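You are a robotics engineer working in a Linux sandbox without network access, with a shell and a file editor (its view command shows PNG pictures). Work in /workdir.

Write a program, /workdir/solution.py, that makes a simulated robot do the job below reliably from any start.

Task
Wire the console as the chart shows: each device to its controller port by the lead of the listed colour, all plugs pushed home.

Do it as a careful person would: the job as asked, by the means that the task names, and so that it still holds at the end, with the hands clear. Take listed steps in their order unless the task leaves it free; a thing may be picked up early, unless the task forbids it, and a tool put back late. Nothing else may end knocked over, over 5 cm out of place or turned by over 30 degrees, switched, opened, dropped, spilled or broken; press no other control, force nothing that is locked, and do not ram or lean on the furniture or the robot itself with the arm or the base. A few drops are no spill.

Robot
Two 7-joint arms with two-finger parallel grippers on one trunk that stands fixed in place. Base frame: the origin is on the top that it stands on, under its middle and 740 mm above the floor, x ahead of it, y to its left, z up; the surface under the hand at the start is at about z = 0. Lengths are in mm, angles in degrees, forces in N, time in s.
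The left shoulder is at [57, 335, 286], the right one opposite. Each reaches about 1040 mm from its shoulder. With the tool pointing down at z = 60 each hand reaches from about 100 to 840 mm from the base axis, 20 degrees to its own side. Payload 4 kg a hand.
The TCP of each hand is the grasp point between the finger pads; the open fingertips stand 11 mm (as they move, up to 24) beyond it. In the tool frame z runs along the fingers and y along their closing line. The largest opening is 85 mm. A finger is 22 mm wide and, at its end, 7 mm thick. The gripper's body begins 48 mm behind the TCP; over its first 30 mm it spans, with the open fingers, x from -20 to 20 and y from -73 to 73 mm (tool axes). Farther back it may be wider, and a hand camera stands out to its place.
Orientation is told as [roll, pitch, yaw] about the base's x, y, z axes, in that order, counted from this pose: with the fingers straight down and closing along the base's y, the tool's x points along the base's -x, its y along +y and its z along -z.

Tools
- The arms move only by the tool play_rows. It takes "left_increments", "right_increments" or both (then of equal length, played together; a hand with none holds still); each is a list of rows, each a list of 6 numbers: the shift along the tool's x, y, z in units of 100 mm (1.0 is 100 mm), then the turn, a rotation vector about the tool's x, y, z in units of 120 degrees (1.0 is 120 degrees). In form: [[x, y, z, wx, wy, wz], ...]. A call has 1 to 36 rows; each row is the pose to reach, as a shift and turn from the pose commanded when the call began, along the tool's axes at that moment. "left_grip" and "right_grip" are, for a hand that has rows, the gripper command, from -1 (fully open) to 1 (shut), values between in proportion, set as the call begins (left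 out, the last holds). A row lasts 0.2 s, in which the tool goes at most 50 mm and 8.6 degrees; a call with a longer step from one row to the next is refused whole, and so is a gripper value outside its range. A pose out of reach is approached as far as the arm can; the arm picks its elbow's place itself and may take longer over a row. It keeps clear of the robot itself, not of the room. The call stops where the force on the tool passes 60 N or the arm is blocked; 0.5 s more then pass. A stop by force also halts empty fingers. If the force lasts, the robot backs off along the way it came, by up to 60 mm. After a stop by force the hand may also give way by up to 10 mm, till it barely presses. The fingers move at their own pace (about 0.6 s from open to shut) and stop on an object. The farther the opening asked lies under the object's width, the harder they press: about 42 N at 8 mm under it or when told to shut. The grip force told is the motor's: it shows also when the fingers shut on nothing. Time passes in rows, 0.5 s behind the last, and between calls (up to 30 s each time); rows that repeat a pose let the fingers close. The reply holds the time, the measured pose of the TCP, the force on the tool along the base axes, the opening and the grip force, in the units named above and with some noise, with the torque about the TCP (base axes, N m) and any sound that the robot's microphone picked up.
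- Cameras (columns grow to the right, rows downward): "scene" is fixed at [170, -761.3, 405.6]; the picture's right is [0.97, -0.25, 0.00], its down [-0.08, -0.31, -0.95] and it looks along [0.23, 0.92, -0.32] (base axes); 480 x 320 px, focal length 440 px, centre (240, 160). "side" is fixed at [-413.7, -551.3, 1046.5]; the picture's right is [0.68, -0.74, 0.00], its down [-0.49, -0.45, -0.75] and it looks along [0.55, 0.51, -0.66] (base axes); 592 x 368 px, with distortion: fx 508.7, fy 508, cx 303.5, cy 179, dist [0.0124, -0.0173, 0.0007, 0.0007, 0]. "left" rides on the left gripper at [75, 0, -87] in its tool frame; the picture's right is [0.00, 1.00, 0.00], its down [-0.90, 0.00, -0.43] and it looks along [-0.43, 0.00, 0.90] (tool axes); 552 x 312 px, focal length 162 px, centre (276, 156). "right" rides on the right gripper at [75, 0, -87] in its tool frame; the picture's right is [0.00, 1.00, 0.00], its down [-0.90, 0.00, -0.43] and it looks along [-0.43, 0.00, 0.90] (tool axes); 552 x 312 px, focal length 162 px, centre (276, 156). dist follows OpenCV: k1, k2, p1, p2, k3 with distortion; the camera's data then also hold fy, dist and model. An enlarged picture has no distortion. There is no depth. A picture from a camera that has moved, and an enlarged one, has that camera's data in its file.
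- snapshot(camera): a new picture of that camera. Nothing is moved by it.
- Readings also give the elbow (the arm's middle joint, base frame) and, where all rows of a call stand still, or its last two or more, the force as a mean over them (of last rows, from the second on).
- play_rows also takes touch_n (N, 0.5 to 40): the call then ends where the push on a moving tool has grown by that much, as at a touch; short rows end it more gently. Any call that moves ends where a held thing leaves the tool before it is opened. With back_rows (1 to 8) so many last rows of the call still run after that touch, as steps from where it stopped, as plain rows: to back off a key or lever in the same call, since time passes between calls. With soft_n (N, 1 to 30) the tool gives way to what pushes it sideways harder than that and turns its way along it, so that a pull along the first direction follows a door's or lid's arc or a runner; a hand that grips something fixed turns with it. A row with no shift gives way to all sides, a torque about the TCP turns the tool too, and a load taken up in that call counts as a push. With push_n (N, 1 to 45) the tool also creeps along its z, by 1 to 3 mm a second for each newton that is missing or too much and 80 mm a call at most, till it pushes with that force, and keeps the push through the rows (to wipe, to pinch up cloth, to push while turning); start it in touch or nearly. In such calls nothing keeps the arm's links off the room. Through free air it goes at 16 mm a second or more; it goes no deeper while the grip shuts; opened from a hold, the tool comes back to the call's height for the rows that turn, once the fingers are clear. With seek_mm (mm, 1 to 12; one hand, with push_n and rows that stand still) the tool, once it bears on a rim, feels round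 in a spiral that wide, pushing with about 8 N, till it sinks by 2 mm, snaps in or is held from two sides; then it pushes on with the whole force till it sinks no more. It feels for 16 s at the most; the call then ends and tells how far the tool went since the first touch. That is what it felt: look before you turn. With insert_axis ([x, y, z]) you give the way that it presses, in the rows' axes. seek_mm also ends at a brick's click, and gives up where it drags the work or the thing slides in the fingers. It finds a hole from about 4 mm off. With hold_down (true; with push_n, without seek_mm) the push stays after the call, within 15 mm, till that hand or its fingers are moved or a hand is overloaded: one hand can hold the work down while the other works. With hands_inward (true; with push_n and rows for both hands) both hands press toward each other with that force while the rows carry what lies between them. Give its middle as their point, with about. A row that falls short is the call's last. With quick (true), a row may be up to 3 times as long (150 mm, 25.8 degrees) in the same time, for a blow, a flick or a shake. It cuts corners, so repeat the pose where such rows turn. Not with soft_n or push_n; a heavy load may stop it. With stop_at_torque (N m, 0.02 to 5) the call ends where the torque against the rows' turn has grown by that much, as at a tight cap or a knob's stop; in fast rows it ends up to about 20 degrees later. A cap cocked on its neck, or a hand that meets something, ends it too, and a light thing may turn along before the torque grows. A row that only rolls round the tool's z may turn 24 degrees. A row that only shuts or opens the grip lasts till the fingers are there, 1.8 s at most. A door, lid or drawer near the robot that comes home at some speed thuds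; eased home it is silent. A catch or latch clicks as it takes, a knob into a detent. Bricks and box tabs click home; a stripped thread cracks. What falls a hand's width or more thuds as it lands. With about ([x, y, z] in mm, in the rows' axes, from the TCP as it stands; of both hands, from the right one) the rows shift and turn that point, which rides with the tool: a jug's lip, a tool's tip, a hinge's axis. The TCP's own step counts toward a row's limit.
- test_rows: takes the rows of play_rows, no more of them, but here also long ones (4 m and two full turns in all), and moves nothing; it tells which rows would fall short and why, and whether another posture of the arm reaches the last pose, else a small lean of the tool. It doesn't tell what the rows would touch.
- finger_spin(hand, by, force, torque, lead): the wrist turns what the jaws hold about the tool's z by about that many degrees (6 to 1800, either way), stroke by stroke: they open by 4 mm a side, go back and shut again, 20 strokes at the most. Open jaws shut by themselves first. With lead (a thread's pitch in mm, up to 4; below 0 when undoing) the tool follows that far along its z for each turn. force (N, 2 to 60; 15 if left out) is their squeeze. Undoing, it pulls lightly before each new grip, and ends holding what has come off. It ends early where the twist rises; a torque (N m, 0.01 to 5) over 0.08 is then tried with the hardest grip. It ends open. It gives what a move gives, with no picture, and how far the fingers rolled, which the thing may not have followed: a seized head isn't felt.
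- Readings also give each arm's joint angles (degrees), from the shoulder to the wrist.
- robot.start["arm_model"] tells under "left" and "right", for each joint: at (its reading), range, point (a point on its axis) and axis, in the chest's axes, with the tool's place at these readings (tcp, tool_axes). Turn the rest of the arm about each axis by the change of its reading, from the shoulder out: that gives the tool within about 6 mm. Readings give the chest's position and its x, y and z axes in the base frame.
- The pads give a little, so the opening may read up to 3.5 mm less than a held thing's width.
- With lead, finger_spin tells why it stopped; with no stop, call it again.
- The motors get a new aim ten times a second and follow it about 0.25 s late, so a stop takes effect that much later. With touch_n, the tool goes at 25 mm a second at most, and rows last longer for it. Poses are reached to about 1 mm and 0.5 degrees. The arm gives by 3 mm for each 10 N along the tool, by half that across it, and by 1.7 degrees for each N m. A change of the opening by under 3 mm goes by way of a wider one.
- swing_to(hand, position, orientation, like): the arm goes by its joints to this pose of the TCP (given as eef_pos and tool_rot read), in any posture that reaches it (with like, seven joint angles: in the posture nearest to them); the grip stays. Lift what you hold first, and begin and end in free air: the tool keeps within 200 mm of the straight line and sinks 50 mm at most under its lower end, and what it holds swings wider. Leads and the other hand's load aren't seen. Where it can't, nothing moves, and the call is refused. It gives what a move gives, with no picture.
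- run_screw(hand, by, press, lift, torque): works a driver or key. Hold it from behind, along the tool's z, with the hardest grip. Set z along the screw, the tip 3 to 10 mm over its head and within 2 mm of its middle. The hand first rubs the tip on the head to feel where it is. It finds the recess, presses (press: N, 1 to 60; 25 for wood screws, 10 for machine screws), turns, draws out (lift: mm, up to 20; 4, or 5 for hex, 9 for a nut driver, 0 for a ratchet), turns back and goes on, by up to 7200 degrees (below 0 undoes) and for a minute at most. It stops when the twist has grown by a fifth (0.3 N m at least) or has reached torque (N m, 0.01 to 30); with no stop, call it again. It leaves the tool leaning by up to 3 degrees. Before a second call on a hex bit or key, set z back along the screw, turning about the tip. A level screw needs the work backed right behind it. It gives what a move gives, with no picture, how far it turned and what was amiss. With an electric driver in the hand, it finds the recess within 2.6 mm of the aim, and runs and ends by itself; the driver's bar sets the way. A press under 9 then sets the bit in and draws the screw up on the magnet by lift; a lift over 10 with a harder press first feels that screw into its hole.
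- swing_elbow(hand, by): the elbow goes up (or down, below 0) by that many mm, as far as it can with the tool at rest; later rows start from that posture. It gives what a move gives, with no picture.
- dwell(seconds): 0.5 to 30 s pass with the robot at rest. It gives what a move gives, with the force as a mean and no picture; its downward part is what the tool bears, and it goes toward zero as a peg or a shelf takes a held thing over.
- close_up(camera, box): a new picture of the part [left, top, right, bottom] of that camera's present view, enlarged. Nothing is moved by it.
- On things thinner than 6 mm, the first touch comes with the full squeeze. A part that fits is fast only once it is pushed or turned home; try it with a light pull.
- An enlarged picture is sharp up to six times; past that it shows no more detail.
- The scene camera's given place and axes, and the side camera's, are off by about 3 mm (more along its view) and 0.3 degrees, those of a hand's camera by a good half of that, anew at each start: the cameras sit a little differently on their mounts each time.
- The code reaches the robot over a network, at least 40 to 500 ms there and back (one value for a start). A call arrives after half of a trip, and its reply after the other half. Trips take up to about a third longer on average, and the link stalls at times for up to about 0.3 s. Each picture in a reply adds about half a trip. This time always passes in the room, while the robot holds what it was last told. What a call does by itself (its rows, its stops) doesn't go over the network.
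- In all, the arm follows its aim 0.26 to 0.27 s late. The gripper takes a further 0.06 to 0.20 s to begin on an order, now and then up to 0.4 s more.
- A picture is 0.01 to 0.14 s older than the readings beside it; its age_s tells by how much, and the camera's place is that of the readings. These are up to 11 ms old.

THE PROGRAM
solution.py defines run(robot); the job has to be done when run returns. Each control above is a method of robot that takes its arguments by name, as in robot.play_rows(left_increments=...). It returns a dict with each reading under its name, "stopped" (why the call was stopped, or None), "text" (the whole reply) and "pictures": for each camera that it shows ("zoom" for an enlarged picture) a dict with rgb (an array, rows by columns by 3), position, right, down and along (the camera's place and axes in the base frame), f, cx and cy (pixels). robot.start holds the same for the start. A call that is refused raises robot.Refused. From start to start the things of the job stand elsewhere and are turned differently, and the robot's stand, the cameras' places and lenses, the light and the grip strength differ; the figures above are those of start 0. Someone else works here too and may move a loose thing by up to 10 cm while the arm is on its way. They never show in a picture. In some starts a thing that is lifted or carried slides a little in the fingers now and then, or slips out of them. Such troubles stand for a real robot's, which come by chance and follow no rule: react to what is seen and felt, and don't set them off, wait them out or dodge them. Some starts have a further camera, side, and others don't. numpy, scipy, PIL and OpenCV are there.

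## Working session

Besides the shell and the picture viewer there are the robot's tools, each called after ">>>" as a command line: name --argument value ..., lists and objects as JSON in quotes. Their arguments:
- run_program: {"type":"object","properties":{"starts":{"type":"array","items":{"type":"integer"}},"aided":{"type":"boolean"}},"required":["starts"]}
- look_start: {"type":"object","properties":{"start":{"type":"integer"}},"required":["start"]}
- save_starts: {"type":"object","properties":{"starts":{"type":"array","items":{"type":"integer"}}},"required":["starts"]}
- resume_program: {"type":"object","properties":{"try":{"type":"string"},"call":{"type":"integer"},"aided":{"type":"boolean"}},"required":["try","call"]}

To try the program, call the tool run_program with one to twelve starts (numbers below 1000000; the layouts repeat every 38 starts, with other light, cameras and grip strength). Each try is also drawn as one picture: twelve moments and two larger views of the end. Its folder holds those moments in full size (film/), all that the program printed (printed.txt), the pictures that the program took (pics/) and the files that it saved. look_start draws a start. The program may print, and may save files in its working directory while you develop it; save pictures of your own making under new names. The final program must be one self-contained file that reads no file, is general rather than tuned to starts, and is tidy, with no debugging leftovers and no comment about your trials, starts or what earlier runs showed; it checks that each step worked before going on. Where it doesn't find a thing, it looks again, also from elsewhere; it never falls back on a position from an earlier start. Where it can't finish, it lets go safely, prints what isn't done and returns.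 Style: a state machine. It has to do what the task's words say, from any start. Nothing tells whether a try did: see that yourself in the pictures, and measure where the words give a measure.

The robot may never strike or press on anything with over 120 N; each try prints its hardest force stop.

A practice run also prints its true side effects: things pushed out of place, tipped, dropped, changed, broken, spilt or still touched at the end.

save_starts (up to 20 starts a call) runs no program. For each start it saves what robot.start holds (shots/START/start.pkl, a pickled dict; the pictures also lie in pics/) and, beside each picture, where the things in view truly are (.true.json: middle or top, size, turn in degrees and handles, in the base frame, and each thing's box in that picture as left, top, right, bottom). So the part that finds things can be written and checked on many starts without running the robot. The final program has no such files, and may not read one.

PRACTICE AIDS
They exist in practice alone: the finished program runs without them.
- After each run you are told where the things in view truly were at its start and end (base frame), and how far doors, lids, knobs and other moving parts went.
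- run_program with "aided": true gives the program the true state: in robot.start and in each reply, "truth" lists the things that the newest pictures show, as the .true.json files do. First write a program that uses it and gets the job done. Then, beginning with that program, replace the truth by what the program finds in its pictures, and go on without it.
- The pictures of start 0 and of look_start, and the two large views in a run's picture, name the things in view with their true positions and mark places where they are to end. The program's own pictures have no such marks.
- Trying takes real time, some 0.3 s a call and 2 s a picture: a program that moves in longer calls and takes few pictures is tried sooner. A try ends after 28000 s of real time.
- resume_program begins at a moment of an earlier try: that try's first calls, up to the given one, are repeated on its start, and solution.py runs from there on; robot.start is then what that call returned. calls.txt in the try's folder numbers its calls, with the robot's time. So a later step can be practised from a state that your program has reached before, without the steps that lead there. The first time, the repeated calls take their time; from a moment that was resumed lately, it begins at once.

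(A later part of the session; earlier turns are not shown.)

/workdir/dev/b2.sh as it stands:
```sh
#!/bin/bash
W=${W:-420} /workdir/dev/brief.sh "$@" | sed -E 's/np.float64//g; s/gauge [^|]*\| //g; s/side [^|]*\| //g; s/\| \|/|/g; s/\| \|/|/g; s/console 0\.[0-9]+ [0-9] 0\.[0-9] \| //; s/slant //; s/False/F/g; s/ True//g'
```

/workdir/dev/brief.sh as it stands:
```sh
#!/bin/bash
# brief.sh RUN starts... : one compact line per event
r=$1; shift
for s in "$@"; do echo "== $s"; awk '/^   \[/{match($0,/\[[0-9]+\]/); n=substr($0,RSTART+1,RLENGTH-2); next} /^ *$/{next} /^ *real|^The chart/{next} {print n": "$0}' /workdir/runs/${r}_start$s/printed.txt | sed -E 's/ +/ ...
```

```bash
cd /workdir/dev; ./s3.sh 019 16 17 18 19 20 21 23 24 2>&1 | head -120; cat s3.sh; wc -l src/*.py
```

```text
== 16     wall 91 [  6. 233.] -90  detours 11/1 layings 5 refused 30 leant 0 thuds 0
      1 [184]    skipped [ 234. -368.  250.]
      1 [184]    skipped [ 234. -368.  200.]
      1 [320] Taking blue at [-319.  148.] slant 90 cost 325 False CORD
      1 [399] Taking green at [-315.   74.] slant 90 cost 383 False CORD
      1    heights [1 2 -1 0 0 -2 -2 -1 -1 -2]
      1 [485] The console is wired as the chart shows.
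== 17     wall 84 [ -6. 229.] -90  detours 17/5 layings 2 refused 17 leant 0 thuds 0
      1 [328]    skipped [230. 345. 335.]
      1 [328]    skipped [230. 345. 285.]
      1 [328]    skipped [310. 345. 285.]
      1 [328] Setback in 'carry': there is no free way for the arm.
      1    heights [1 1 -2 0 -1 -2 -2 -1 -1 -1]
      1 [451] The console is wired as the chart shows.
== 18     wall 65 [ -2. 217.] -90  detours 10/2 layings 8 refused 13 leant 0 thuds 0
      1 [475]    depth 18.8 tips 2.3 spring 0.1 False  
      1 [478]    choked
      1    heights [2 1 -1 1 -1 -1 -2 0 -1 0]
      1 [497] The console is wired as the chart shows.
== 19     wall 70 [ -4. 225.] -90  detours 4/0 layings 2 refused 16 leant 0 thuds 0
      1 [187] Taking yellow at [ -86. -383.] slant 35 cost 446 False CORD
      1    heights [2 1 -1 -1 0 -1 0 -1 0 -2]
      1 [397] The console is wired as the chart shows.
== 20     wall 66 [  0. 237.] -90  detours 13/0 layings 5 refused 10 leant 0 thuds 0
      1 [107]    depth 14.5 tips 3.9 spring 0.1 False  
      1 [110]    choked
      1    heights [2 3 4 0 0 -2 0 -1 -2 0]
      1    heights [2 3 3 0 0 -2 0 -1 -1 0]
      1 [489] The console is wired as the chart shows.
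== 21     wall 72 [ -4. 221.] -134  detours 3/0 layings 0 refused 15 leant 0 thuds 0
      1    heights [2 0 -1 0 -1 -2 -1 -1 0 -2]
      1 [372] The console is wired as the chart shows.
== 23     wall 91 [  5. 237.] -90  detours 11/4 layings 1 refused 43 leant 0 thuds 0
      1 [122]    depth 16.8 tips 2.5 spring -0.8 False  
      1 [125]    choked
      1 [149]    skipped [ 278. -361.  250.]
      1 [314]    skipped [248. 313. 335.]
      1 [314]    skipped [248. 313. 285.]
      1 [320]    skipped [328. 313. 285.]
      1 [320] Setback in 'carry': there is no free way for the arm.
      1    heights [2 2 -1 0 0 -2 1 -1 0 -1]
      1 [438] The console is wired as the chart shows.
== 24     wall 63 [ -1. 221.] -135  detours 2/0 layings 2 refused 11 leant 0 thuds 0
      1 [158] Taking yellow at [-243. -109.] slant 70 cost 404 False CORD
      1 [176] Taking yellow at [-328.  209.] slant 90 cost 423 False CORD
      1    heights [0 1 -1 0 0 -1 0 -1 0 -1]
      1 [410] The console is wired as the chart shows.
#!/bin/bash
# s3.sh RUN starts… : the notable events of each try
R=$1; shift
for s in "$@"; do f=/workdir/runs/${R}_start$s/printed.txt; echo "== $s  $(grep -m1 '   wall' $f)  detours $(grep -c 'detour 0.6' $f)/$(grep -c 'detour 1.6' $f) layings $(grep -c '   laying' $f) refused $(grep -c REFUSED $f) leant $(grep -c 'leant on' $f) thuds $(grep -c thud $f)"
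awk '/^   \[[0-9]+\]/{n=$1} /Setback|pinched|Unplug|anew|Not done|wired|choked|skipped|MISSED|Traceback|CORD|False  $|POP|LATE/{print n, substr($0,1,110)} /heights/{gsub(/np.float64|[(),]|\.0/,""); print}' $f | uniq -f1 -c; done
   386 src/a_core.py
   274 src/b_motion.py
   109 src/c_view.py
   101 src/d_console.py
   118 src/e_chart.py
   195 src/f_plugs.py
    26 src/f_table.py
   296 src/g_plan.py
   612 src/h_job.py
  2117 total
```

```bash
cd /workdir/dev; timeout 500 python3 t_gap.py 019 2>&1 | tail -30
```

```text
019_start16  mast 29@38s/41  right 30@166s/19  wall 92@251p/52  chart 23@226p/14  ground 21@370p/4
019_start17  mast 43@36s/36  right 29@57s/17  wall 86@275p/138  chart 36@271p/11  ground 14@147p/5
019_start18  mast 56@10s/71  right 32@150p/24  wall 52@416s/44  chart 52@306p/28  ground 23@63p/12
019_start19  mast 94@394s/73  right 31@55s/31  wall 125@125s/123  chart 35@125s/60  ground 24@359p/16
019_start20  mast 19@70s/14  right 30@67p/11  wall 102@225s/143  chart 58@205p/13  ground 30@85p/7
019_start21  mast 34@72p/20  right 41@133s/32  wall 149@259p/143  chart 94@259p/62  ground 36@269p/7
019_start23  mast 39@435s/67  right 30@145p/32  wall 83@241s/106  chart 126@423p/83  ground 30@143p/3
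019_start24  mast 44@63p/36  right 38@126s/14  wall 136@173s/97  chart 82@127s/65  ground 23@371p/8
```

```bash
cd /workdir/dev; cat src/h_job.py
```

```text
# ---------------------------------------------------------------- the job

class Job:
    """The state machine. Each state is a method that does one step, checks it and returns the next state."""
    PATIENCE, LAYINGS, SPRINGS = 30, 5, 7

    def __init__(self, robot):
        self.robot, self.room, self.table = robot, Room(), Table()
        self.hand = Hand(robot, "left", self.room)
        self.eye = Eye(robot, self.hand)
        self.planner = Planner(self.room, self.table, self.hand)
        self.leads, self.expected, self.raised = {}, {}, {}
        self.tried = {colour: [] for colour in COLOURS}
        self.delays, self.misses, self.springs = Counter(), Counter(), Counter()
        self.chart_view = self.view = self.colour = self.socket = self.hole = self.cord_way = None
        self.plugs = self.step = self.taken = self.laid = self.in_the_way = None
        self.direct = self.surveyed = self.choked = self.inspected = False
        self.setbacks = self.pushes = self.sweeps = self.layings = self.presses = self.drift = 0

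    def run(self):
        state = self.make_room
        while state:
            try:
                state = state()
            except Exception as setback:
                isinstance(setback, Setback) or __import__("traceback").print_exc(file=__import__("sys").stdout)  # dev
                print(f"Setback in '{state.__name__}': {setback}.")
                state = self.after_setback(state, setback)

    def after_setback(self, state, setback):
        self.setbacks += 1
        self.delays[self.colour] += 4 if state in (self.find_plug, self.approach, self.lay_down) else 1
        if state in (self.take, self.regrip) and self.step:
            self.planner.failed.append(self.step)
        if self.hand.load:
            gives_up = self.setbacks >= self.PATIENCE or state == self.lay_down and self.layings >= self.LAYINGS
            return self.let_fall if gives_up else self.lay_down
        if self.setbacks >= self.PATIENCE + 3:
            return self.report
        return self.shed if isinstance(setback, Snag) else self.withdraw

    def open_sockets(self, colour):
        return [name for name in self.leads[colour] if name not in self.room.standing]

    @property
    def anchor(self):
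        """Where the cord of the present lead is tied by a plug that is home."""
        names = [name for name in self.leads[self.colour] if name in self.room.standing]
        return self.room.seated(names[0]).at(TAIL) if names else None

    @property
    def depth(self):
        """How far the tip of the held plug's pin is under the deck."""
        return DECK - self.hand.load.plug.to_base(*self.hand.pose).at(TIP)[2]

    @property
    def far_way(self):
        """The way along the console that leads away from the loose leads."""
        return self.room.console.axes[:, 0]

    # ---- getting to know the place

    def make_room(self):
        """Raises both hands and draws the right arm back."""
        right = Hand(self.robot, "right", self.room)
        right.line(right.pose[0] * [1, 1, 0] + 430 * UP)
        right.swing(np.array([0, -30, 0, 100, 0, 95, right.joints[6]]))
        joints, own = right.arm.forward(right.joints)[2][0], self.hand.arm.shoulder
        self.room.posts += [(joints[0] * [1, 1, 0], joints[1], 55), (joints[1], joints[3], 50), (joints[3], joints[5], 50),
                            (joints[5], right.pose[0], 100), (own * [1, 1, 0], own, 50)]
        self.hand.line(self.hand.pose[0] * [1, 1, 0] + 430 * UP, width=OPEN)
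        return self.seek_console

    def seek_console(self):
        for x, y in ((330, 90), (300, -120), (350, 300), (230, 60)):
            view = self.eye.look([np.array([x, y, z]) for z in (560.0, 500.0)], around(np.array([x, y, 0.0]), 300))
            console, score = find_console(view, (x, y))
            if score > 0.5:
                self.room.console = fit_console([view], console)[0]
                self.eye.white = panel_colour(view, self.room.console)
                return self.seek_chart
        raise Setback("the console isn't found")

    def seek_chart(self):
        console = self.room.console
        behind = console.to_base(grid((-260, 0, 260), (130, 230), (0,)))
        points = np.vstack([behind, behind + console.axes[:, 1] * 110 + 200 * UP])
        for x, y, z in np.roll([(0, -50, 470), (-100, 0, 470), (80, -90, 450)], -self.setbacks, 0):
            view = self.eye.look([console.to_base([x, y, z]), console.to_base([x - 60, y, z + 30])], points)
            chart, score = find_chart(view, console)
            if score > 0.4:
                self.chart_view = self.eye.shoot(chart.to_base(on_card(*grid((-220, 220), (0, 245)).T)))
                self.room.chart = chart = find_chart(self.chart_view, console)[0]
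                self.room.wall = find_wall([view, self.eye.snapshot()], chart)
                return self.study_console
        raise Setback("the chart isn't found")

    def study_console(self):
        """Looks at the console from all sides: that tells how the camera sits. Reads the chart by its labels."""
        console = self.room.console
        rings = console.to_base(grid((-150, 0, 150), (-80, 55), (DECK,)))
        views, labels = [], {}
        for place, turned in (((120, -90, 270), 0), ((0, -20, 300), 0), ((0, -20, 300), 1), ((-190, -20, 250), 0)):
            places = [console.to_base(np.add(place, shift)) for shift in ((0, 0, 0), (-50, 0, 0), (-50, -30, 50))]
            views.append(self.eye.look(places, rings, -views[-1].axes[:, 0] if turned else None))
            if len(views) == 2:
                near = [self.eye.shoot(console.to_base(grid(xs, (-80, 30), (DECK,)))) for xs in ((-158, 5), (-32, 158))]
        self.room.console, self.eye.mount = fit_console(views, console, calibrate=True)
        self.eye.white = panel_colour(views[1], self.room.console)
        for view in near:
            view.remount(self.eye.mount)
        for name, (x, _) in SOCKETS.items():
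            labels[name] = label_words(near[x >= 0], self.room.console, name)
        rows = read_chart(self.chart_view, self.room.chart, labels)
        print("The chart says:", "; ".join(f"{device} to {port} by {colour}" for device, colour, port in rows))
        self.leads = {colour: sorted((device, port), key=SOCKETS.get) for device, colour, port in rows}
        return self.survey

    def survey(self):
        """Looks over the console and the table around it, and follows the console if it has been moved."""
        console = self.room.console
        points = console.to_base(grid((-250, 60, 370), (-240, -60, 100), (0,)))
        places = np.roll([(30, -70, 430), (-20, -20, 430), (0, 0, 480)], -self.setbacks, 0)
        view = self.eye.look(console.to_base(places), points)
        rough, score = find_console(view, (console.x, console.y))
        if score < 0.4:
            raise Setback("the console isn't seen")
        near = self.eye.shoot(rough.to_base(grid((-165, 165), (-70, 70), (DECK, 100))))
        for guess in (rough, console) if console.apart(rough) > 14 else (console,):
            try:
                fitted = fit_console([near], guess)[0]
            except Setback:
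                continue
            print("   console", round(score, 2), round(console.apart(rough)), round(console.apart(fitted), 1))  # dev
            if console.apart(fitted) > 3:
                self.room.console = fitted
            break
        self.table.note(view, self.room)
        return self.carry if self.hand.load else self.choose

    # ---- finding and taking a plug

    def choose(self):
        """Picks the next lead. The farthest go in first, so that no cord is drawn across a finished one."""
        if self.misses[self.colour] and self.in_the_way:
            print(f"Plugging the {self.in_the_way} lead anew, as its cord lies over {self.socket}.")
            self.colour, self.in_the_way = self.in_the_way, None
            self.socket, self.cord_way = self.leads[self.colour][0], self.far_way
            return self.regrip
        colours = [colour for colour in self.leads if self.open_sockets(colour)]
        if not colours:
            return self.inspect
        self.inspected = False
        self.colour = min(colours, key=lambda c: (self.delays[c] // 4, -sum(SOCKETS[name][0] for name in self.leads[c])))
        return self.find_plug

    def lookouts(self):
        """Where to look for a plug, the likeliest first: (camera places, points to take in)."""
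        console = self.room.console
        if self.colour in self.expected:
            spot = self.expected[self.colour] * [1, 1, 0]
            shifts = ((0, 0), (80, 0), (-80, 0), (0, 100), (160, 0), (100, 160), (100, 260))
            yield [spot + [x, y, 330] for x, y in shifts], around(spot, 140 if self.delays[self.colour] < 4 else 220)
        for x, y, half in ((-270, 0, (110, 290)), (-270, -170, (200, 160)), (-270, 190, (200, 160)),
                           (0, -40, (220, 190)), (-480, 0, (130, 290)), (300, -40, (170, 220))):
            points = console.to_base(grid((x - half[0], x, x + half[0]), (y - half[1], y, y + half[1]), (0,)))
            yield [console.to_base([x + dx, y + dy, 380]) for dx, dy in ((0, 0), (0, 80), (0, -80), (-90, 0))], points

    def find_plug(self):
        for places, points in self.lookouts():
            try:
                self.view = self.eye.look(places, points)
            except NoWay:
                continue
            self.table.note(self.eye.snapshot(), self.room)
            self.table.note(self.view, self.room)
            found = find_plugs(self.view, self.room)
            self.room.lying = [plug for plug in self.room.lying if not self.view.sees(plug.middle)] + sum(found.values(), [])
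            self.plugs = found[self.colour][:len(self.open_sockets(self.colour))]
            for plug in self.plugs:
                if self.laid and np.linalg.norm(plug.middle - self.laid.middle) < 50:
                    self.drift = azimuth_of(plug.axis) - azimuth_of(self.laid.axis)
                    print("   drift", round((self.drift + 180) % 360 - 180))  # dev
            if self.plugs:
                return self.approach
        return self.start_over(f"no loose {self.colour} plug is found")

    def approach(self):
        """Goes to a plug: to take it for its socket if that can be, else to lay it down in a better place."""
        if self.anchor is not None and self.misses[self.colour] >= 2:
            return self.start_over(f"the second {self.colour} plug doesn't go in")
        steps = self.planner.direct(self.plugs, self.open_sockets(self.colour)[0], self.view, self.far_way)
        self.direct = bool(steps)
        print("   found", [(*np.round(self.room.console.to_own(p.middle)).tolist(), round((azimuth_of(p.axis) - self.room.console.yaw + 180) % 360 - 180)) for p in self.plugs])  # dev
        if not steps and self.layings < self.LAYINGS:
            steps = self.planner.aside(self.plugs, self.view)
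            if not steps or steps[0].cost > ANEW:
                reach = 280 if self.anchor is None else 80
                steps = best_of(steps + self.planner.pinches(self.plugs[0], self.colour, self.view, reach))
        if not steps and self.anchor is None and self.delays[self.colour] >= 4:
            self.room.lying = []
            steps = self.planner.aside(self.plugs, self.view)
        if not steps:
            return self.start_over(f"the hand has no room at the {self.colour} plug")
        self.go_to(steps)
        print(f"Taking {self.colour} at {np.round(self.room.console.to_own(self.step.plug.middle)[:2])} slant {angle_between(self.step.grip.axis, UP):.0f} cost {self.step.cost:.0f}", self.direct, 'CORD' * int(on_cord(self.step.grip)))  # dev
        return self.take

    def start_over(self, reason):
        """A lead whose second plug can't be had is drawn out of the way by its first one."""
        self.layings = 0
        if self.anchor is None or self.setbacks >= self.PATIENCE:
            raise Setback(reason)
        print(f"Unplugging the lead, as {reason}.")
        self.setbacks += 1
        self.misses[self.colour] = 0
        self.socket = next(name for name in self.leads[self.colour] if name in self.room.standing)
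        self.cord_way = (self.expected[self.colour] - self.anchor) * [1, 1, 0]
        return self.regrip

    def go_to(self, steps):
        self.step = None
        try:
            self.step = steps[self.hand.travel([step.posture for step in steps])]
        except NoWay:
            self.planner.failed += steps[:6]
            raise

    def take(self):
        """Looks at the plug from near, and grips it if it still lies there."""
        hand, step, plug = self.hand, self.step, self.step.plug
        if not on_cord(step.grip):
            plug, score = fit_plug([self.eye.shoot(around(plug.middle, 40))], self.colour, plug, np.eye(3)[:2], [UP], 1.3)
            print("   near", round(score, 2), np.round(plug.middle - step.plug.middle, 1)[:2], np.round(angle_between(plug.axis, step.plug.axis)))  # dev
            if score < 0.6:
                raise Setback(f"the {self.colour} plug isn't where it was seen")
        position, axes = taking_pose(plug, step.grip)
        if not hand.line(position + DROP * UP, axes=axes, width=step.width, step=5, touch_n=8):
            raise Setback("the hand was stopped on its way to the plug")
        on_cord(step.grip) and self.eye.shoot(around(plug.middle, 70))  # dev
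        drift = (hand.pose[0] - position) * [1, 1, 0]
        hand.line(position - drift - 2 * on_cord(step.grip) * UP, touch_n=6, step=3)
        if hand.pose[0][2] - position[2] > 2.5:
            raise Setback("the fingers came down on something")
        self.close_on(plug.to_tool(*hand.pose), self.anchor)
        self.room.lying = [other for other in self.room.lying if np.linalg.norm(other.middle - plug.middle) > 12]
        self.expected[self.colour] = plug.middle
        hand.lift(LIFT)
        self.check_grip()
        if not self.direct:
            return self.lay_down
        return self.hoist if self.anchor is None else self.throw

    def close_on(self, plug, anchor):
        """Shuts the fingers on a plug that is at this place in the tool frame."""
        self.hand.grip(0)
        least, most = girths(self.step.grip)
        if not least < self.hand.width < most:
            raise Setback(f"the fingers closed to {self.hand.width:.0f} mm, not on a plug")
        self.hand.load = Load(Plug(plug.middle * [1, 0, 1], unit(plug.axis * [1, 0, 1])), anchor)
        self.taken, self.laid, self.pushes, self.surveyed = self.step, None, 0, False

    def check_grip(self):
        if self.hand.width < girths(self.taken.grip)[0]:
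            self.hand.load = None
            self.hand.grip(AJAR)
            self.expected[self.colour] = self.hand.pose[0]
            raise Setback(f"the {self.colour} plug slipped out of the fingers")

    def regrip(self):
        """Takes hold of a plug that stands in its socket."""
< truncated lines 274-324 >
...f on_cord(grip) else self.step.plug
        self.expected[self.colour] = self.step.plug.middle
        self.tried[self.colour].append(self.step.plug.middle)
        if self.anchor is None and self.layings >= self.LAYINGS:
            self.layings = 0
            raise Setback(f"no good place is found for the {self.colour} plug")
        return self.choose if self.setbacks < self.PATIENCE else self.withdraw

    def let_fall(self):
        """Lowers the held plug as far as there is room, and lets go."""
        hand = self.hand
        position, axes = hand.pose
        hand.load = None
        self.expected[self.colour] = position
        hand.line(self.planner.free_run(position, axes, OPEN, -position[2] * UP, 15), step=12, touch_n=4)
        hand.grip(OPEN)
        return self.withdraw

    def pass_through(self, points, grip, goal, pitch=PIN_DOWN):
        """Carries the held plug through the points, or near them, on the way to the goal posture."""
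        for point in points:
            for shift in ((0, 0, 0), (0, 0, -50), (80, 0, -50)):
                with suppress(NoWay):
                    self.hand.travel(self.planner.passings(point + shift, grip, goal, pitch))
                    break
                print("   skipped", np.round(point + shift))  # dev
            self.check_grip()

    def land_other_plug(self, place, grip, goal, pitch=PIN_DOWN):
        """Lifts the lead by the held plug, so that the other one hangs, and sets that down at the place."""
        here, there = self.hand.pose[0] * [1, 1, 0], place * [1, 1, 0]
        self.hand.load.anchor = None
        self.pass_through([here + HANGING * UP, there + HANGING * UP, there + LANDING * UP], grip, goal, pitch)
        self.hand.load.anchor = there

    def pluggings(self, grip):
        steps = self.planner.from_here(self.planner.pluggings(self.socket, grip, self.cord_way), 0.5)
        if not steps:
            raise Setback(f"the hand has no room at {self.socket}")
        return steps

    def hoist(self):
        """Lands the lead's other plug on bare table, where it can be taken once the held one is home."""
        self.room.lying = [plug for plug in self.room.lying if plug not in self.plugs]
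        self.socket, other = self.planner.landing(self.colour, self.leads[self.colour], self.tried[self.colour])
        print("   landing", self.socket, np.round(self.room.console.to_own(other.middle)[:2]), round((azimuth_of(other.axis) - self.room.console.yaw + 180) % 360 - 180))  # dev
        self.expected[self.colour], self.cord_way, self.layings = other.middle, other.axis, 0
        self.tried[self.colour].append(other.middle)
        grip = self.hand.load.plug
        self.land_other_plug(other.at(TIP), grip, self.pluggings(grip)[0].posture)
        return self.carry

    def throw(self):
        """Takes the second plug over and beyond the first, so that the cord's loop falls clear of the open sockets."""
        self.socket, self.cord_way, grip = self.open_sockets(self.colour)[0], self.far_way, self.hand.load.plug
        middle = self.room.console.to_base([self.room.console.to_own(self.anchor)[0], 0, 0])
        if (self.hand.pose[0] - middle) @ self.far_way < 100:
            points = [middle + ahead * self.far_way + z * UP for ahead, z in ((0, 320), (190, 250), (200, 160))]
            self.pass_through(points, grip, self.pluggings(grip)[0].posture)
        return self.carry

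    def go_over_socket(self, grip):
        self.step = None
        self.go_to(self.pluggings(grip))
        print("   side", round(azimuth_of(self.room.console.axes.T @ self.step.axes[:, 0])), "cost", round(self.step.cost))  # dev

    def carry(self):
        """Brings the plug over its socket, and sees that the console is still there."""
        room = self.room
        self.go_over_socket(self.hand.load.plug)
        self.check_grip()
        view = self.eye.shoot(around(room.socket(self.socket), 80))
        rings = find_rings(view, room.console, [name for name in SOCKETS if name not in room.standing], 8)
        print("   rings", len(rings))  # dev
        if rings:
            in_place = np.median(np.linalg.norm(ring_errors(view, room.console, rings), axis=1)) < 2.5
        else:
            in_place = any(is_standing(view, room.seated(name), colour)
                           for name, colour in room.standing.items() if colour != "white")
        if in_place or self.surveyed:
            return self.gauge
        self.surveyed = True
        return self.survey

    # ---- plugging it in

    def gauge(self):
        """Sees how the plug sits in the fingers: it may have lain aslant, or have slid."""
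        hand, step = self.hand, self.step
        ends = np.array([TAIL - 8, TIP + 14])
        first = self.eye.shoot(hand.load.plug.to_base(*hand.pose).at(ends))
        hand.line(hand.aim[0] - 25 * UP, step=25)
        plug = hand.load.plug.to_base(*hand.pose)
        plug, score = fit_held([self.eye.shoot(plug.at(ends)), first], plug, *hand.pose)
        seen = plug.to_tool(*hand.pose)  # dev
        print("   gauge", round(score, 2), np.round(seen.at(TIP) - hand.load.plug.at(TIP), 1), round(angle_between(seen.axis, UP) - angle_between(hand.load.plug.axis, UP)))  # dev
        if score > 0.3:
            hand.load.plug = plug.to_tool(*hand.pose)
        elif self.pushes:
            raise Setback("it can't be seen how the plug sits in the fingers")
        pose = seated_pose(self.room.socket(self.socket), hand.load.plug, azimuth_of(step.axes[:, 0]))
        if angle_between(hand.load.plug.axis, step.grip.axis) < 8 and self.planner.may_plug_from_here(*pose):
            step.position, step.axes = pose
        else:
            self.go_over_socket(hand.load.plug)
        return self.lower

    def lower(self):
        """Brings the pin down to just over the socket."""
        hand, step = self.hand, self.step
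        if not (hand.line(step.position + 50 * UP, axes=step.axes, step=25)
                and hand.line(step.position + 21 * UP, step=5, touch_n=6)):
            hand.line(step.position + HOVER * UP, step=25)
            raise Setback("the hand was stopped on its way to the socket")
        self.sweeps = 0
        return self.aim

    def aim(self):
        """Lines the pin up with the hole as the camera sees it, and looks whether a cord is in the way."""
        hand, room, step = self.hand, self.room, self.step
        self.check_grip()
        view = self.eye.shoot(around(room.socket(self.socket), 13, (0, 25)))
        ring = find_rings(view, room.console, [self.socket], 5)
        socket, sideways = room.socket(self.socket), step.level_axes[1]
        self.hole = view.at_height(ring[self.socket], DECK) if ring else socket
        self.in_the_way = cord_over(view, self.hole, [colour for colour in self.leads if not self.open_sockets(colour)])
        error = socket - hand.load.plug.to_base(*hand.pose).at(TIP)
        step.position[:2] = (hand.aim[0] + error + (self.hole - socket) @ sideways * sideways)[:2]
        print("   ring", ring and np.round(step.level_axes @ (self.hole - socket), 1))  # dev
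        sweeps_due = 2 if is_covered(view, self.hole) else 1 if self.pushes or not ring else 0
        return self.sweep if self.sweeps < sweeps_due else self.feel

    def sweep(self):
        """Pushes any cord off the socket with the pin, farther each time."""
        hand, step = self.hand, self.step
        forward, sideways = step.level_axes
        level = step.position + (TIP - FACE) * UP
        start = (-7 if self.sweeps else 7) * forward
        hand.line(level + start + 7 * UP, axes=step.axes, step=10)
        hand.line(level + start - 3 * UP, touch_n=3, step=2)
        level[2] = min(hand.pose[0][2], level[2] + 1.5) + 0.7
        hand.line(level + start)
        goals, reach = [], 18 + 14 * min(self.sweeps + self.pushes, 3)
        for way in (-unit(start), sideways, -sideways, unit(start)):
            goals += [self.planner.free_run(level, step.axes, 2 * RADIUS, reach * way, 1.5)] * 2 + [level]
        hand.line(*goals, step=15, touch_n=8)
        print("   swept", bool(hand.reply["stopped"]))  # dev
        hand.line(hand.aim[0] + 7 * UP, *[step.position + 21 * UP] * 2, axes=step.axes)
        self.sweeps += 1
        return self.aim

    def feel(self):
        """Sets the pin down, lets it slip into the hole, and feels round for the hole if it doesn't; all lightly."""
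        hand, step = self.hand, self.step
        hand.line(*[step.position + 18 * UP] * 2, axes=step.axes, step=10)
        if hand.line(step.position + 1 * UP, step=2, touch_n=3) or self.depth < -3:
            print("   feel", round(self.depth, 1), "MISSED")  # dev
            return self.draw_back
        print("   feel", round(self.depth, 1))  # dev
        for force, options in ((6, {}), (4, {"seek_mm": 5 + 2 * self.pushes})):
            if self.depth < IN_HOLE:
                hand.thrust(force, **options)
                print("   thrust", force, round(self.depth, 1), np.round(step.level_axes @ (hand.pose[0] - step.position), 1))  # dev
        self.choked = False
        return self.push if self.depth >= IN_HOLE else self.draw_back

    def push(self):
        """Pushes the plug home. It has to be heard to snap in, and not to spring back, as it does off a cord."""
        hand = self.hand
        hand.thrust(PUSH)
        snapped, depth, tips = hand.heard("snap"), self.depth, hand.lowest
        self.eye.shoot(around(self.hole, 20, (0, 42)))  # dev
        hand.thrust(1)
        print("   depth", round(depth, 1), "tips", round(tips - DECK, 1), "spring", round(depth - self.depth, 1), snapped, "LATE" * hand.heard("snap"), "POP" * hand.heard("pop"))  # dev
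        if hand.heard("pop") or not (snapped or hand.heard("snap")):
            return self.choke_up if tips < DECK + 4 and not self.choked else self.draw_back
        self.room.standing[self.socket] = self.colour
        if depth - self.depth > SPRING:
            self.springs[self.socket] += 1
            print(f"A cord is pinched at {self.socket}.")
            if self.springs[self.socket] < self.SPRINGS:
                return self.draw_back
        print(f"The {self.colour} plug is home in {self.socket}.")
        return self.let_go

    def choke_up(self):
        """Takes a half-inserted plug higher up, as the fingertips stand on the deck or on a cord."""
        hand = self.hand
        self.choked = True
        hand.grip(self.step.width)
        hand.line(hand.aim[0] + (DECK + 13 - hand.lowest) * UP, step=3)
        hand.grip(0)
        self.check_grip()
        hand.load.plug = Plug(self.hole + (FACE + 5) * UP, -UP).to_tool(*hand.pose)
        print("   choked")  # dev
        return self.push

    def draw_back(self):
        """Lifts a plug that didn't go home, for another attempt: first as before, then from other sides."""
        self.depth < IN_HOLE and self.eye.shoot(around(self.room.socket(self.socket), 25, (0, 45)))  # dev
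        self.pushes += 1
        self.lift_out()
        if self.pushes == 1:
            return self.gauge
        self.planner.spurned.append((self.socket, self.step.level_axes[0]))
        if self.pushes < 4:
            return self.carry
        self.misses[self.colour] += 1
        raise Setback(f"the plug didn't go home in {self.socket}")

    def press(self):
        """Pushes a plug home that has come up in its socket."""
        self.hand.thrust(PUSH)
        self.hand.thrust(1)
        del self.raised[self.socket]
        return self.let_go

    def let_go(self):
        hand = self.hand
        hand.load = None
        self.layings = self.drift = self.misses[self.colour] = 0
        hand.grip(self.step.width)
        hand.line(hand.aim[0] - BACK * hand.aim[1][:, 2], step=15)
        hand.lift(LIFT)
        if self.open_sockets(self.colour):
            return self.find_plug
        self.delays.clear()
        return self.survey

    # ---- the end

    def inspect(self):
        """Looks at the console from three sides: each plug has to stand in its socket, all the way down."""
        room, views = self.room, []
        points = room.console.to_base(grid((-160, 0, 160), (-55, 55), (DECK, 95)))
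        for place in ((-260, -60, 260), (0, -230, 260), (200, -100, 280)):
            shifts = ((0, 0, 0), (-50, 40, 30), (0, 80, 60), (0, 0, 120))
            with suppress(NoWay):
                views.append(self.eye.look([room.console.to_base(np.add(place, shift)) for shift in shifts], points))
        if len(views) < 2:
            raise Setback("the console can't be seen from two sides")
        heights = {name: standing_height(views, room.seated(name), colour) for name, colour in room.standing.items()}
        print("   heights", list(heights.values()))  # dev
        self.raised = {name: height for name, height in heights.items() if height and height > 3}
        self.inspected = True
        if None in heights.values():
            room.standing = {name: colour for name, colour in room.standing.items() if heights[name] is not None}
            raise Setback("a plug has come out of its socket")
        if self.raised and self.presses < 3:
            self.presses += 1
            self.socket = list(self.raised)[self.presses % len(self.raised)]
            self.colour, self.cord_way = room.standing[self.socket], self.far_way
            return self.regrip
        return self.report

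    def shed(self):
        """Works a cord off the empty hand: lifts it gently, turned this way and that, until nothing holds it back."""
        hand = self.hand
        position, axes = hand.pose
        for roll in (0, 90, -90):
            turned = axes @ Rotation.from_euler("z", roll, degrees=True).as_matrix()
            hand.line(position, axes=turned, width=OPEN, touch_n=4)
            if hand.line(hand.arm.lifted(position, turned, max(420 - position[2], 60)), step=5, touch_n=4):
                break
        return self.withdraw

    def withdraw(self):
        """Opens the hand and lifts it clear after a setback."""
        hand = self.hand
        if hand.pose[0][2] < 150:
            hand.line(hand.pose[0], width=max(hand.width, AJAR + 2))
            hand.lift(LIFT, step=15)
        if self.setbacks >= self.PATIENCE:
            return self.report
        return self.survey if self.leads else self.seek_console

    def report(self):
        undone = [f"the {colour} lead isn't in {name}" for colour in self.leads for name in self.open_sockets(colour)]
        undone += [f"the plug in {name} isn't pushed home" for name in self.room.standing
                   if name in self.raised or self.springs[name] >= self.SPRINGS]
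        if not self.leads:
            undone.append("the chart hasn't been read, so nothing is wired")
        elif not self.inspected:
            undone.append("the plugs haven't had their last check")
        print("Not done: " + "; ".join(undone) if undone else "The console is wired as the chart shows.")


def run(robot):
    Job(robot).run()
```

```bash
cd /workdir/dev; W=260 ./b2.sh 019 20 | sed -n '1,400p' | grep -n -i -E "depth|Taking|snap|height|choke|rebound|Setback|Plugg" | cut -c1-260 | head -60; ls /workdir/runs/019_start20
```

```text
3:32: T white at [-224 106] 35 c226  | landing READY LAMP [40 -200] -95 | over {} | feel 5.6 | depth 17.0 tips 0.6 spring 0.3 | HOME READY LAMP. | found [(90 -179 -116)]
5:82: T white at [18 -256] 42 c166  | detour 0.6 | over {} | feel -0.3 | thrust 6 6.5 [1.3 0.2] | depth 14.5 tips 3.9 spring 0.1 F | choked | depth 16.1 tips 6.2 spring -0.1 | HOME OUT 3. 
9:180: T red at [-304 110] 30 c266  | landing BUZZER [20 -220] -112 | detour 0.6 | over {} | feel 1.7 | thrust 6 2.0 [-0.7 -0.3] | thrust 4 8.6 [-1.4 -1.5] | depth 16.5 tips 0.6 spring 0.5 | HOM
10:217: T red at [-7 -204] 50 c225  | detour 0.6 | detour 1.0 | detour 0.6 | detour 1.0 | over {} | feel 5.4 | depth 15.7 tips 6.1 spring 0.1 | HOME OUT 1. | 
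12:274: T yellow at [-369 139] 35 c225  | landing IN 4 [-260 0] 170 | over {} | feel 1.6 | thrust 6 6.2 [-1 0.1] | depth 15.9 tips 0.6 spring 0.0 | HOME IN 4. | found [(-251 10 -179)]
13:303: T yellow at [-251 10] 50 c303  | detour 0.6 | detour 1.0 | over {} | feel 4.5 | thrust 6 8.6 [-0.5 -0.6] | depth 14.3 tips 5.6 spring 0.1 | HOME GUARD SWITCH. | console 
14:338: T blue at [-233 241] 35 c331  | landing IN 1 [-380 20] 166 | over {} | feel 4.6 | depth 14.8 tips 0.7 spring -0.0 | HOME IN 1. | found [(-386 30 149)]
15:366: T blue at [-386 30] 35 c176  | detour 0.6 | detour 0.6 | over {'yellow': 0.2} | feel 5.3 | depth 20.3 tips 0.8 spring 0.0 | HOME CUBE SENSOR. | found [(-211 176 -12), 
16:403: T green at [-219 143] 35 c428  | landing START BUTTON [-360 80] 170 | detour 0.6 | over {} | feel 1.8 | thrust 6 4.5 [0.6 0] | thrust 4 9.6 [3.1 -0.8] | depth 17.9 tips 0.9 spring 0.0 | H
17:435: T green at [-416 134] 35 c212  | detour 0.6 | over {} | feel 4.2 | thrust 6 8.3 [-0.6 0.2] | depth 21.2 tips 0.7 spring 0.1 | HOME IN 2. | heights [(2.0), (3.0), np.float
calls.txt
film
film.pkl
film.png
log.pkl
pics
printed.txt
solution.py
```

```bash
cd /workdir/dev; sed -n 272,326p src/h_job.py; cat src/a_core.py | sed -n 1,140p
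```

```text
    def regrip(self):
        """Takes hold of a plug that stands in its socket."""
        hand, grip = self.hand, grip_of(PLUGGING_SLANTS[0], back=2)
        self.go_over_socket(grip)
        position = self.step.position + self.raised.get(self.socket, 0) * UP
        hand.line(position - BACK * self.step.axes[:, 2], width=self.step.width, step=20)
        if not hand.line(position, step=4, touch_n=8):
            raise Setback("the hand was stopped on its way to the standing plug")
        try:
            self.close_on(grip, None)
        finally:
            if hand.width < RADIUS:
                del self.room.standing[self.socket]
                self.expected[self.colour] = hand.pose[0]
        return self.press if self.socket in self.raised else self.pull_out

    def pull_out(self):
        self.lift_out()
        return self.hoist if self.anchor is None else self.throw

    def lift_out(self):
        """Draws the held plug up from its socket; if it slips from the fingers there, it counts as still standing."""
        hand = self.hand
        hand.line(hand.aim[0] + 25 * UP, step=4)
        if hand.heard("pop") or hand.width > RADIUS:
            self.room.standing.pop(self.socket, None)
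        self.check_grip()
        hand.line(self.step.position + HOVER * UP, axes=self.step.axes, step=25)
        self.check_grip()

    # ---- carrying it

    def lay_down(self):
        """Lays the held plug where it is easy to take; failing that, back where it was."""
        hand, grip = self.hand, self.taken.grip
        self.check_grip()
        steps = self.planner.layings(self.colour, grip, self.anchor, self.tried[self.colour], self.drift)
        self.layings += 1 if steps else self.LAYINGS
        if steps and self.anchor is None:
            self.room.lying = [plug for plug in self.room.lying if plug not in self.plugs]
            steps = [step for step in steps if np.allclose(step.position, steps[0].position)]
            self.land_other_plug(steps[0].plug.at(-TRAIL), grip, steps[0].posture, pitch=0)
        elif not steps and self.taken.plug.axis[2] > -0.5:
            steps = self.planner.from_here(self.planner.takings(self.taken.plug, grip))
        self.go_to(steps)
        print("   laying", self.layings, np.round(self.room.console.to_own(self.step.plug.middle)[:2]), round((azimuth_of(self.step.plug.axis) - self.room.console.yaw + 180) % 360 - 180), round(self.step.cost))  # dev
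        self.check_grip()
        hand.line(self.step.position + DROP * UP, step=25)
        hand.line(self.step.position + 0.3 * UP, touch_n=4, step=3)
        hand.grip(self.step.width)
        hand.load = None
        hand.lift(LIFT)
        self.laid = None if on_cord(grip) else self.step.plug
        self.expected[self.colour] = self.step.plug.middle
        self.tried[self.colour].append(self.step.plug.middle)
"""Wires the console as its chart shows.

The left hand does the work and the looking; the right arm is parked out of its way. A plug is
taken at a slant from behind, so that a quarter turn of the hand stands it over its socket with the
pin in full view of the hand camera. A plug that can't be taken like that is first laid down anew.
Lengths are in mm and angles in degrees, in the base frame unless a name says otherwise.
"""
import copy
import itertools
import re
import warnings
from collections import Counter
from contextlib import suppress
from dataclasses import dataclass
from functools import cached_property

import cv2
import numpy as np
from scipy.optimize import least_squares, linear_sum_assignment, minimize
from scipy.sparse import csgraph, csr_matrix
from scipy.spatial.distance import cdist
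from scipy.spatial.transform import Rotation

warnings.filterwarnings("ignore", "Gimbal lock")

UP = np.array([0.0, 0.0, 1.0])
TOOL_DOWN = np.diag([-1.0, 1.0, -1.0])

# The console, in its own frame: x along the rows, y from the ports to the devices.
DECK = 45.4
CONSOLE_HALF = np.array([160.0, 105.0])
RING = 9.0
PORTS = {f"{kind} {n + 1}": (first + 37.0 * n, -40.0)
         for kind, first in (("IN", -133.5), ("OUT", 22.5)) for n in range(4)}
DEVICES = {name: (62.0 * (n - 2), 40.0) for n, name in
           enumerate(("START BUTTON", "GUARD SWITCH", "CUBE SENSOR", "READY LAMP", "BUZZER"))}
SOCKETS = {**PORTS, **DEVICES}

# The chart, in its own frame: x to the right along its foot, y toward its back.
CARD_HALF, CARD_HEIGHT, CARD_LEAN, STAND_DEPTH = 210.0, 302.0, np.radians(29.0), 193.0
CARD_ROWS = 209.5 - 44.7 * np.arange(5)
SWATCH = (-23.0, 108.0)

# A plug, along its axis from its middle toward the pin.
TIP, FACE, REAR, TAIL, RADIUS = 25.5, 11.5, -16.5, -25.5, 6.5
CORD, PINCH = 390.0, 42.0
COLOURS = ("red", "yellow", "green", "blue", "white")

# The hand, in the tool frame.
FINGERTIP, PAD_HALF = 24.0, 11.0
CAMERA_AT = np.array([75.0, 0.0, -87.0])
CAMERA_AXES = np.array([[0, 1, 0], [-0.9031, 0, -0.4294], [-0.4294, 0, 0.9031]]).T
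OPEN, AJAR = 26.0, 20.0


class Setback(Exception):
    """A step didn't work; the job goes on from a new look."""


class NoWay(Setback):
    """The arm finds no free way to a place."""


class Snag(Setback):
    """A cord has caught on something and holds the hand back."""


# ---------------------------------------------------------------- geometry

def unit(v):
    v = np.asarray(v, float)
    return v / np.maximum(np.linalg.norm(v, axis=-1, keepdims=True), 1e-9)


def heading(azimuth, pitch=0.0):
    a, p = np.broadcast_arrays(np.radians(azimuth), np.radians(pitch))
    return np.stack([np.cos(a) * np.cos(p), np.sin(a) * np.cos(p), np.sin(p)], -1)


def azimuth_of(v):
    return np.degrees(np.arctan2(v[..., 1], v[..., 0]))


def angle_between(a, b):
    return np.degrees(np.arccos(np.clip((unit(a) * unit(b)).sum(-1), -1, 1)))


def frame(x, z):
    """Axes with this z and an x as near as may be to the given one."""
    z = unit(z)
    x = unit(x - z * (x * z).sum(-1, keepdims=True))
    x, z = np.broadcast_arrays(x, z)
    return np.stack([x, np.cross(z, x), z], -1)


def grid(*axes):
    return np.stack(np.meshgrid(*axes, indexing="ij"), -1).reshape(-1, len(axes)).astype(float)


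def around(point, half, heights=(0.0,)):
    """The corners and middle of a level square about a point, at each height over it."""
    return point + grid((-half, 0, half), (-half, 0, half), heights)


def ramp(x, low, high):
    return np.clip((x - low) / (high - low), 0, 1)


def box_distance(points, low, high):
    out = np.maximum(low - points, points - high)
    return np.linalg.norm(np.maximum(out, 0), axis=-1) + np.minimum(out.max(-1), 0)


def segment_distance(points, a, b):
    along = b - a
    t = ((points - a) * along).sum(-1, keepdims=True) / (along * along).sum(-1, keepdims=True)
    return np.linalg.norm(points - a - np.clip(t, 0, 1) * along, axis=-1)


@dataclass
class Place:
    """Where a thing stands on the table."""
    x: float
    y: float
    yaw: float

    @property
    def axes(self):
        return frame(heading(self.yaw), UP)

    def to_base(self, points):
        return np.asarray(points, float) @ self.axes.T + [self.x, self.y, 0]

    def to_own(self, points):
        return (np.asarray(points, float) - [self.x, self.y, 0]) @ self.axes

    def apart(self, other):
        """How far the ends of the console are from where they would be at the other place."""
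        ends = np.outer((-1, 1), [CONSOLE_HALF[0], 0, 0])
        return np.linalg.norm(self.to_base(ends) - other.to_base(ends), axis=1).max()
```

```bash
cd /workdir/runs/019_start20; grep -n -E "heights|Taking|home in|depth|regrip|wired|Setback" printed.txt | cut -c1-220; tail -40 printed.txt | cut -c1-200; ls pics | tail -12; ls film
```

```text
39:Taking white at [-224.  106.] slant 35 cost 226 True 
71:   depth 17.0 tips 0.6 spring 0.3 True  
72:The white plug is home in READY LAMP.
83:Taking white at [  90. -179.] slant 110 cost 153 False 
107:Taking white at [  18. -256.] slant 42 cost 166 True 
142:   depth 14.5 tips 3.9 spring 0.1 False  
150:   depth 16.1 tips 6.2 spring -0.1 True  
151:The white plug is home in OUT 3.
164:Taking red at [-240.  -13.] slant 110 cost 92 False 
187:Taking red at [-329.  107.] slant 110 cost 63 False 
211:Taking red at [-439.  152.] slant 110 cost 55 False 
235:Taking red at [-304.  110.] slant 30 cost 266 True 
274:   depth 16.5 tips 0.6 spring 0.5 True  
275:The red plug is home in BUZZER.
288:Taking red at [  -7. -204.] slant 50 cost 225 True 
327:   depth 15.7 tips 6.1 spring 0.1 True  
328:The red plug is home in OUT 1.
341:Taking yellow at [-266.  -97.] slant 110 cost 122 False 
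366:Taking yellow at [-369.  139.] slant 35 cost 225 True 
398:   depth 15.9 tips 0.6 spring 0.0 True  
399:The yellow plug is home in IN 4.
408:Taking yellow at [-251.   10.] slant 50 cost 303 True 
445:   depth 14.3 tips 5.6 spring 0.1 True  
446:The yellow plug is home in GUARD SWITCH.
459:Taking blue at [-233.  241.] slant 35 cost 331 True 
489:   depth 14.8 tips 0.7 spring -0.0 True  
490:The blue plug is home in IN 1.
499:Taking blue at [-386.   30.] slant 35 cost 176 True 
536:   depth 20.3 tips 0.8 spring 0.0 True  
537:The blue plug is home in CUBE SENSOR.
550:Taking green at [-219.  143.] slant 35 cost 428 True 
586:   depth 17.9 tips 0.9 spring 0.0 True  
587:The green plug is home in START BUTTON.
597:Taking green at [-416.  134.] slant 35 cost 212 True 
631:   depth 21.2 tips 0.7 spring 0.1 True  
632:The green plug is home in IN 2.
644:   heights [np.float64(2.0), np.float64(3.0), np.float64(4.0), np.float64(0.0), np.float64(0.0), np.float64(-2.0), np.float64(0.0), np.float64(-1.0), np.float64(-2.0), np.float64(0.0)]
666:   heights [np.float64(2.0), np.float64(3.0), np.float64(3.0), np.float64(0.0), np.float64(0.0), np.float64(-2.0), np.float64(0.0), np.float64(-1.0), np.float64(-1.0), np.float64(0.0)]
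667:The console is wired as the chart shows.
   [458] close_up
   [459] t=1147.9 (5) play_ l [256.6, 6.2, 72.1] F [-0.2, 2.8, 0.6] w 12.6 q [35, 46, -2, 100, -29, 63, -29]
   depth 21.2 tips 0.7 spring 0.1 True  
The green plug is home in IN 2.
   [460] t=1149.6 (4) play_ l [256.9, 5.5, 71.7] F [0.6, -0.6, 1.9] w 22.2 q [35, 46, -2, 100, -29, 63, -29]
   [461] t=1151.3 (3) play_ l [283.8, 11.0, 107.6] F [0.3, 0.1, -0.5] w 22.2 q [33, 44, -1, 96, -27, 71, -31]
   [462] t=1152.7 (1) play_ l [285.1, 11.2, 182.9] F [0.2, -0.3, -0.3] w 22.2 q [33, 36, -1, 92, -26, 80, -36]
   [463] t=1160.4 (3) swing l [294.9, -113.5, 332.8] F [0.1, 0.5, -0.2] w 22.2 q [36, 30, -36, 69, 8, 84, 91]
   [464] close_up
   [465] close_up
   [466] t=1173.0 (5) swing l [282.2, 128.5, 262.8] F [-0.5, -0.4, -0.5] w 22.2 q [-1, -3, 5, 140, -58, 58, -106]
   [467] close_up
   [468] t=1178.0 (2) swing l [231.0, 15.5, 252.6] F [0.5, 1.0, 0.0] w 22.2 q [39, 12, -18, 104, -6, 65, -39]
   [469] t=1182.3 (2) swing l [180.0, -98.3, 243.3] F [-0.9, -0.2, 0.9] w 22.2 q [78, 34, -34, 93, 52, 88, 29]
   [470] close_up
   heights [np.float64(2.0), np.float64(3.0), np.float64(4.0), np.float64(0.0), np.float64(0.0), np.float64(-2.0), np.float64(0.0), np.float64(-1.0), np.float64(-2.0), np.float64(0.0)]
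   [471] t=1187.7 (2) swing l [270.1, -139.2, 208.6] F [0.5, -0.2, 0.7] w 22.2 q [63, 27, -1, 91, -3, 53, -34]
   [472] t=1191.9 (2) swing l [359.3, -179.9, 173.0] F [0.0, -0.6, 0.5] w 22.2 q [65, 30, 18, 107, -66, 26, -97]
   side 180 cost 214
   [473] t=1193.2 (1) play_ l [352.4, -153.0, 119.9] F [-0.3, 0.4, -0.6] w 22.2 q [55, 33, 7, 114, -89, 19, -70]
   [474] t=1196.5 (4) play_ l [358.9, -180.5, 83.2] F [-0.9, 0.8, -0.3] w 21.6 q [56, 40, 6, 110, -99, 18, -61]
   [475] t=1197.8 (2) play_ l [359.7, -180.4, 83.1] F [-0.4, -0.5, 1.2] w 12.9 q [56, 40, 6, 110, -98, 18, -62]
   [476] t=1200.3 (5) play_ l [360.2, -184.2, 75.2] F [-1.6, 1.5, 24.0] w 13.2 q [57, 41, 8, 111, -108, 21, -52]
   [477] t=1202.7 (5) play_ l [359.9, -184.3, 75.7] F [0.6, -4.6, 0.9] w 12.8 q [57, 41, 7, 110, -104, 19, -56]
   [478] t=1204.5 (3) play_ l [359.9, -184.2, 75.5] F [-0.4, -0.2, -0.8] w 21.7 q [57, 41, 7, 110, -104, 19, -56]
   [479] t=1206.0 (3) play_ l [354.6, -153.8, 109.3] F [0.5, -0.3, -0.5] w 21.7 q [54, 35, 6, 114, -94, 18, -64]
   [480] t=1207.6 (1) play_ l [352.5, -154.2, 186.9] F [-0.4, -0.2, 0.3] w 21.7 q [64, 26, 19, 111, -65, 26, -96]
   [481] t=1210.7 (1) swing l [266.4, -154.5, 260.0] F [0.2, 1.1, 0.4] w 21.7 q [75, 22, 24, 93, -30, 56, -96]
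   [482] t=1213.2 (1) swing l [179.6, -156.0, 332.5] F [-0.3, 0.4, 0.0] w 21.7 q [94, 25, 21, 71, 0, 83, -95]
   [483] close_up
   [484] close_up
   console 0.63 6 0.9
   [485] t=1220.7 (3) swing l [282.8, 128.7, 262.5] F [-0.2, -0.5, -0.1] w 21.7 q [-6, -3, 1, 140, -58, 59, -106]
   [486] close_up
   [487] t=1225.8 (2) swing l [231.6, 14.8, 253.1] F [0.3, -0.2, 0.5] w 21.7 q [37, 13, -19, 104, -6, 65, -39]
   [488] t=1230.1 (2) swing l [180.3, -98.4, 243.1] F [0.1, -0.1, -0.7] w 21.7 q [78, 35, -35, 93, 53, 89, 28]
   [489] close_up
   heights [np.float64(2.0), np.float64(3.0), np.float64(3.0), np.float64(0.0), np.float64(0.0), np.float64(-2.0), np.float64(0.0), np.float64(-1.0), np.float64(-1.0), np.float64(0.0)]
The console is wired as the chart shows.
                                                                                                                                                                                                        
604_zoom.json
604_zoom.png
607_zoom.json
607_zoom.png
621_zoom.json
621_zoom.png
622_zoom.json
622_zoom.png
624_zoom.json
624_zoom.png
627_zoom.json
627_zoom.png
00_0s.png
01_43s.png
02_85s.png
03_127s.png
04_198s.png
05_287s.png
06_367s.png
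07_527s.png
08_733s.png
09_912s.png
10_1068s.png
11_1231s.png
```

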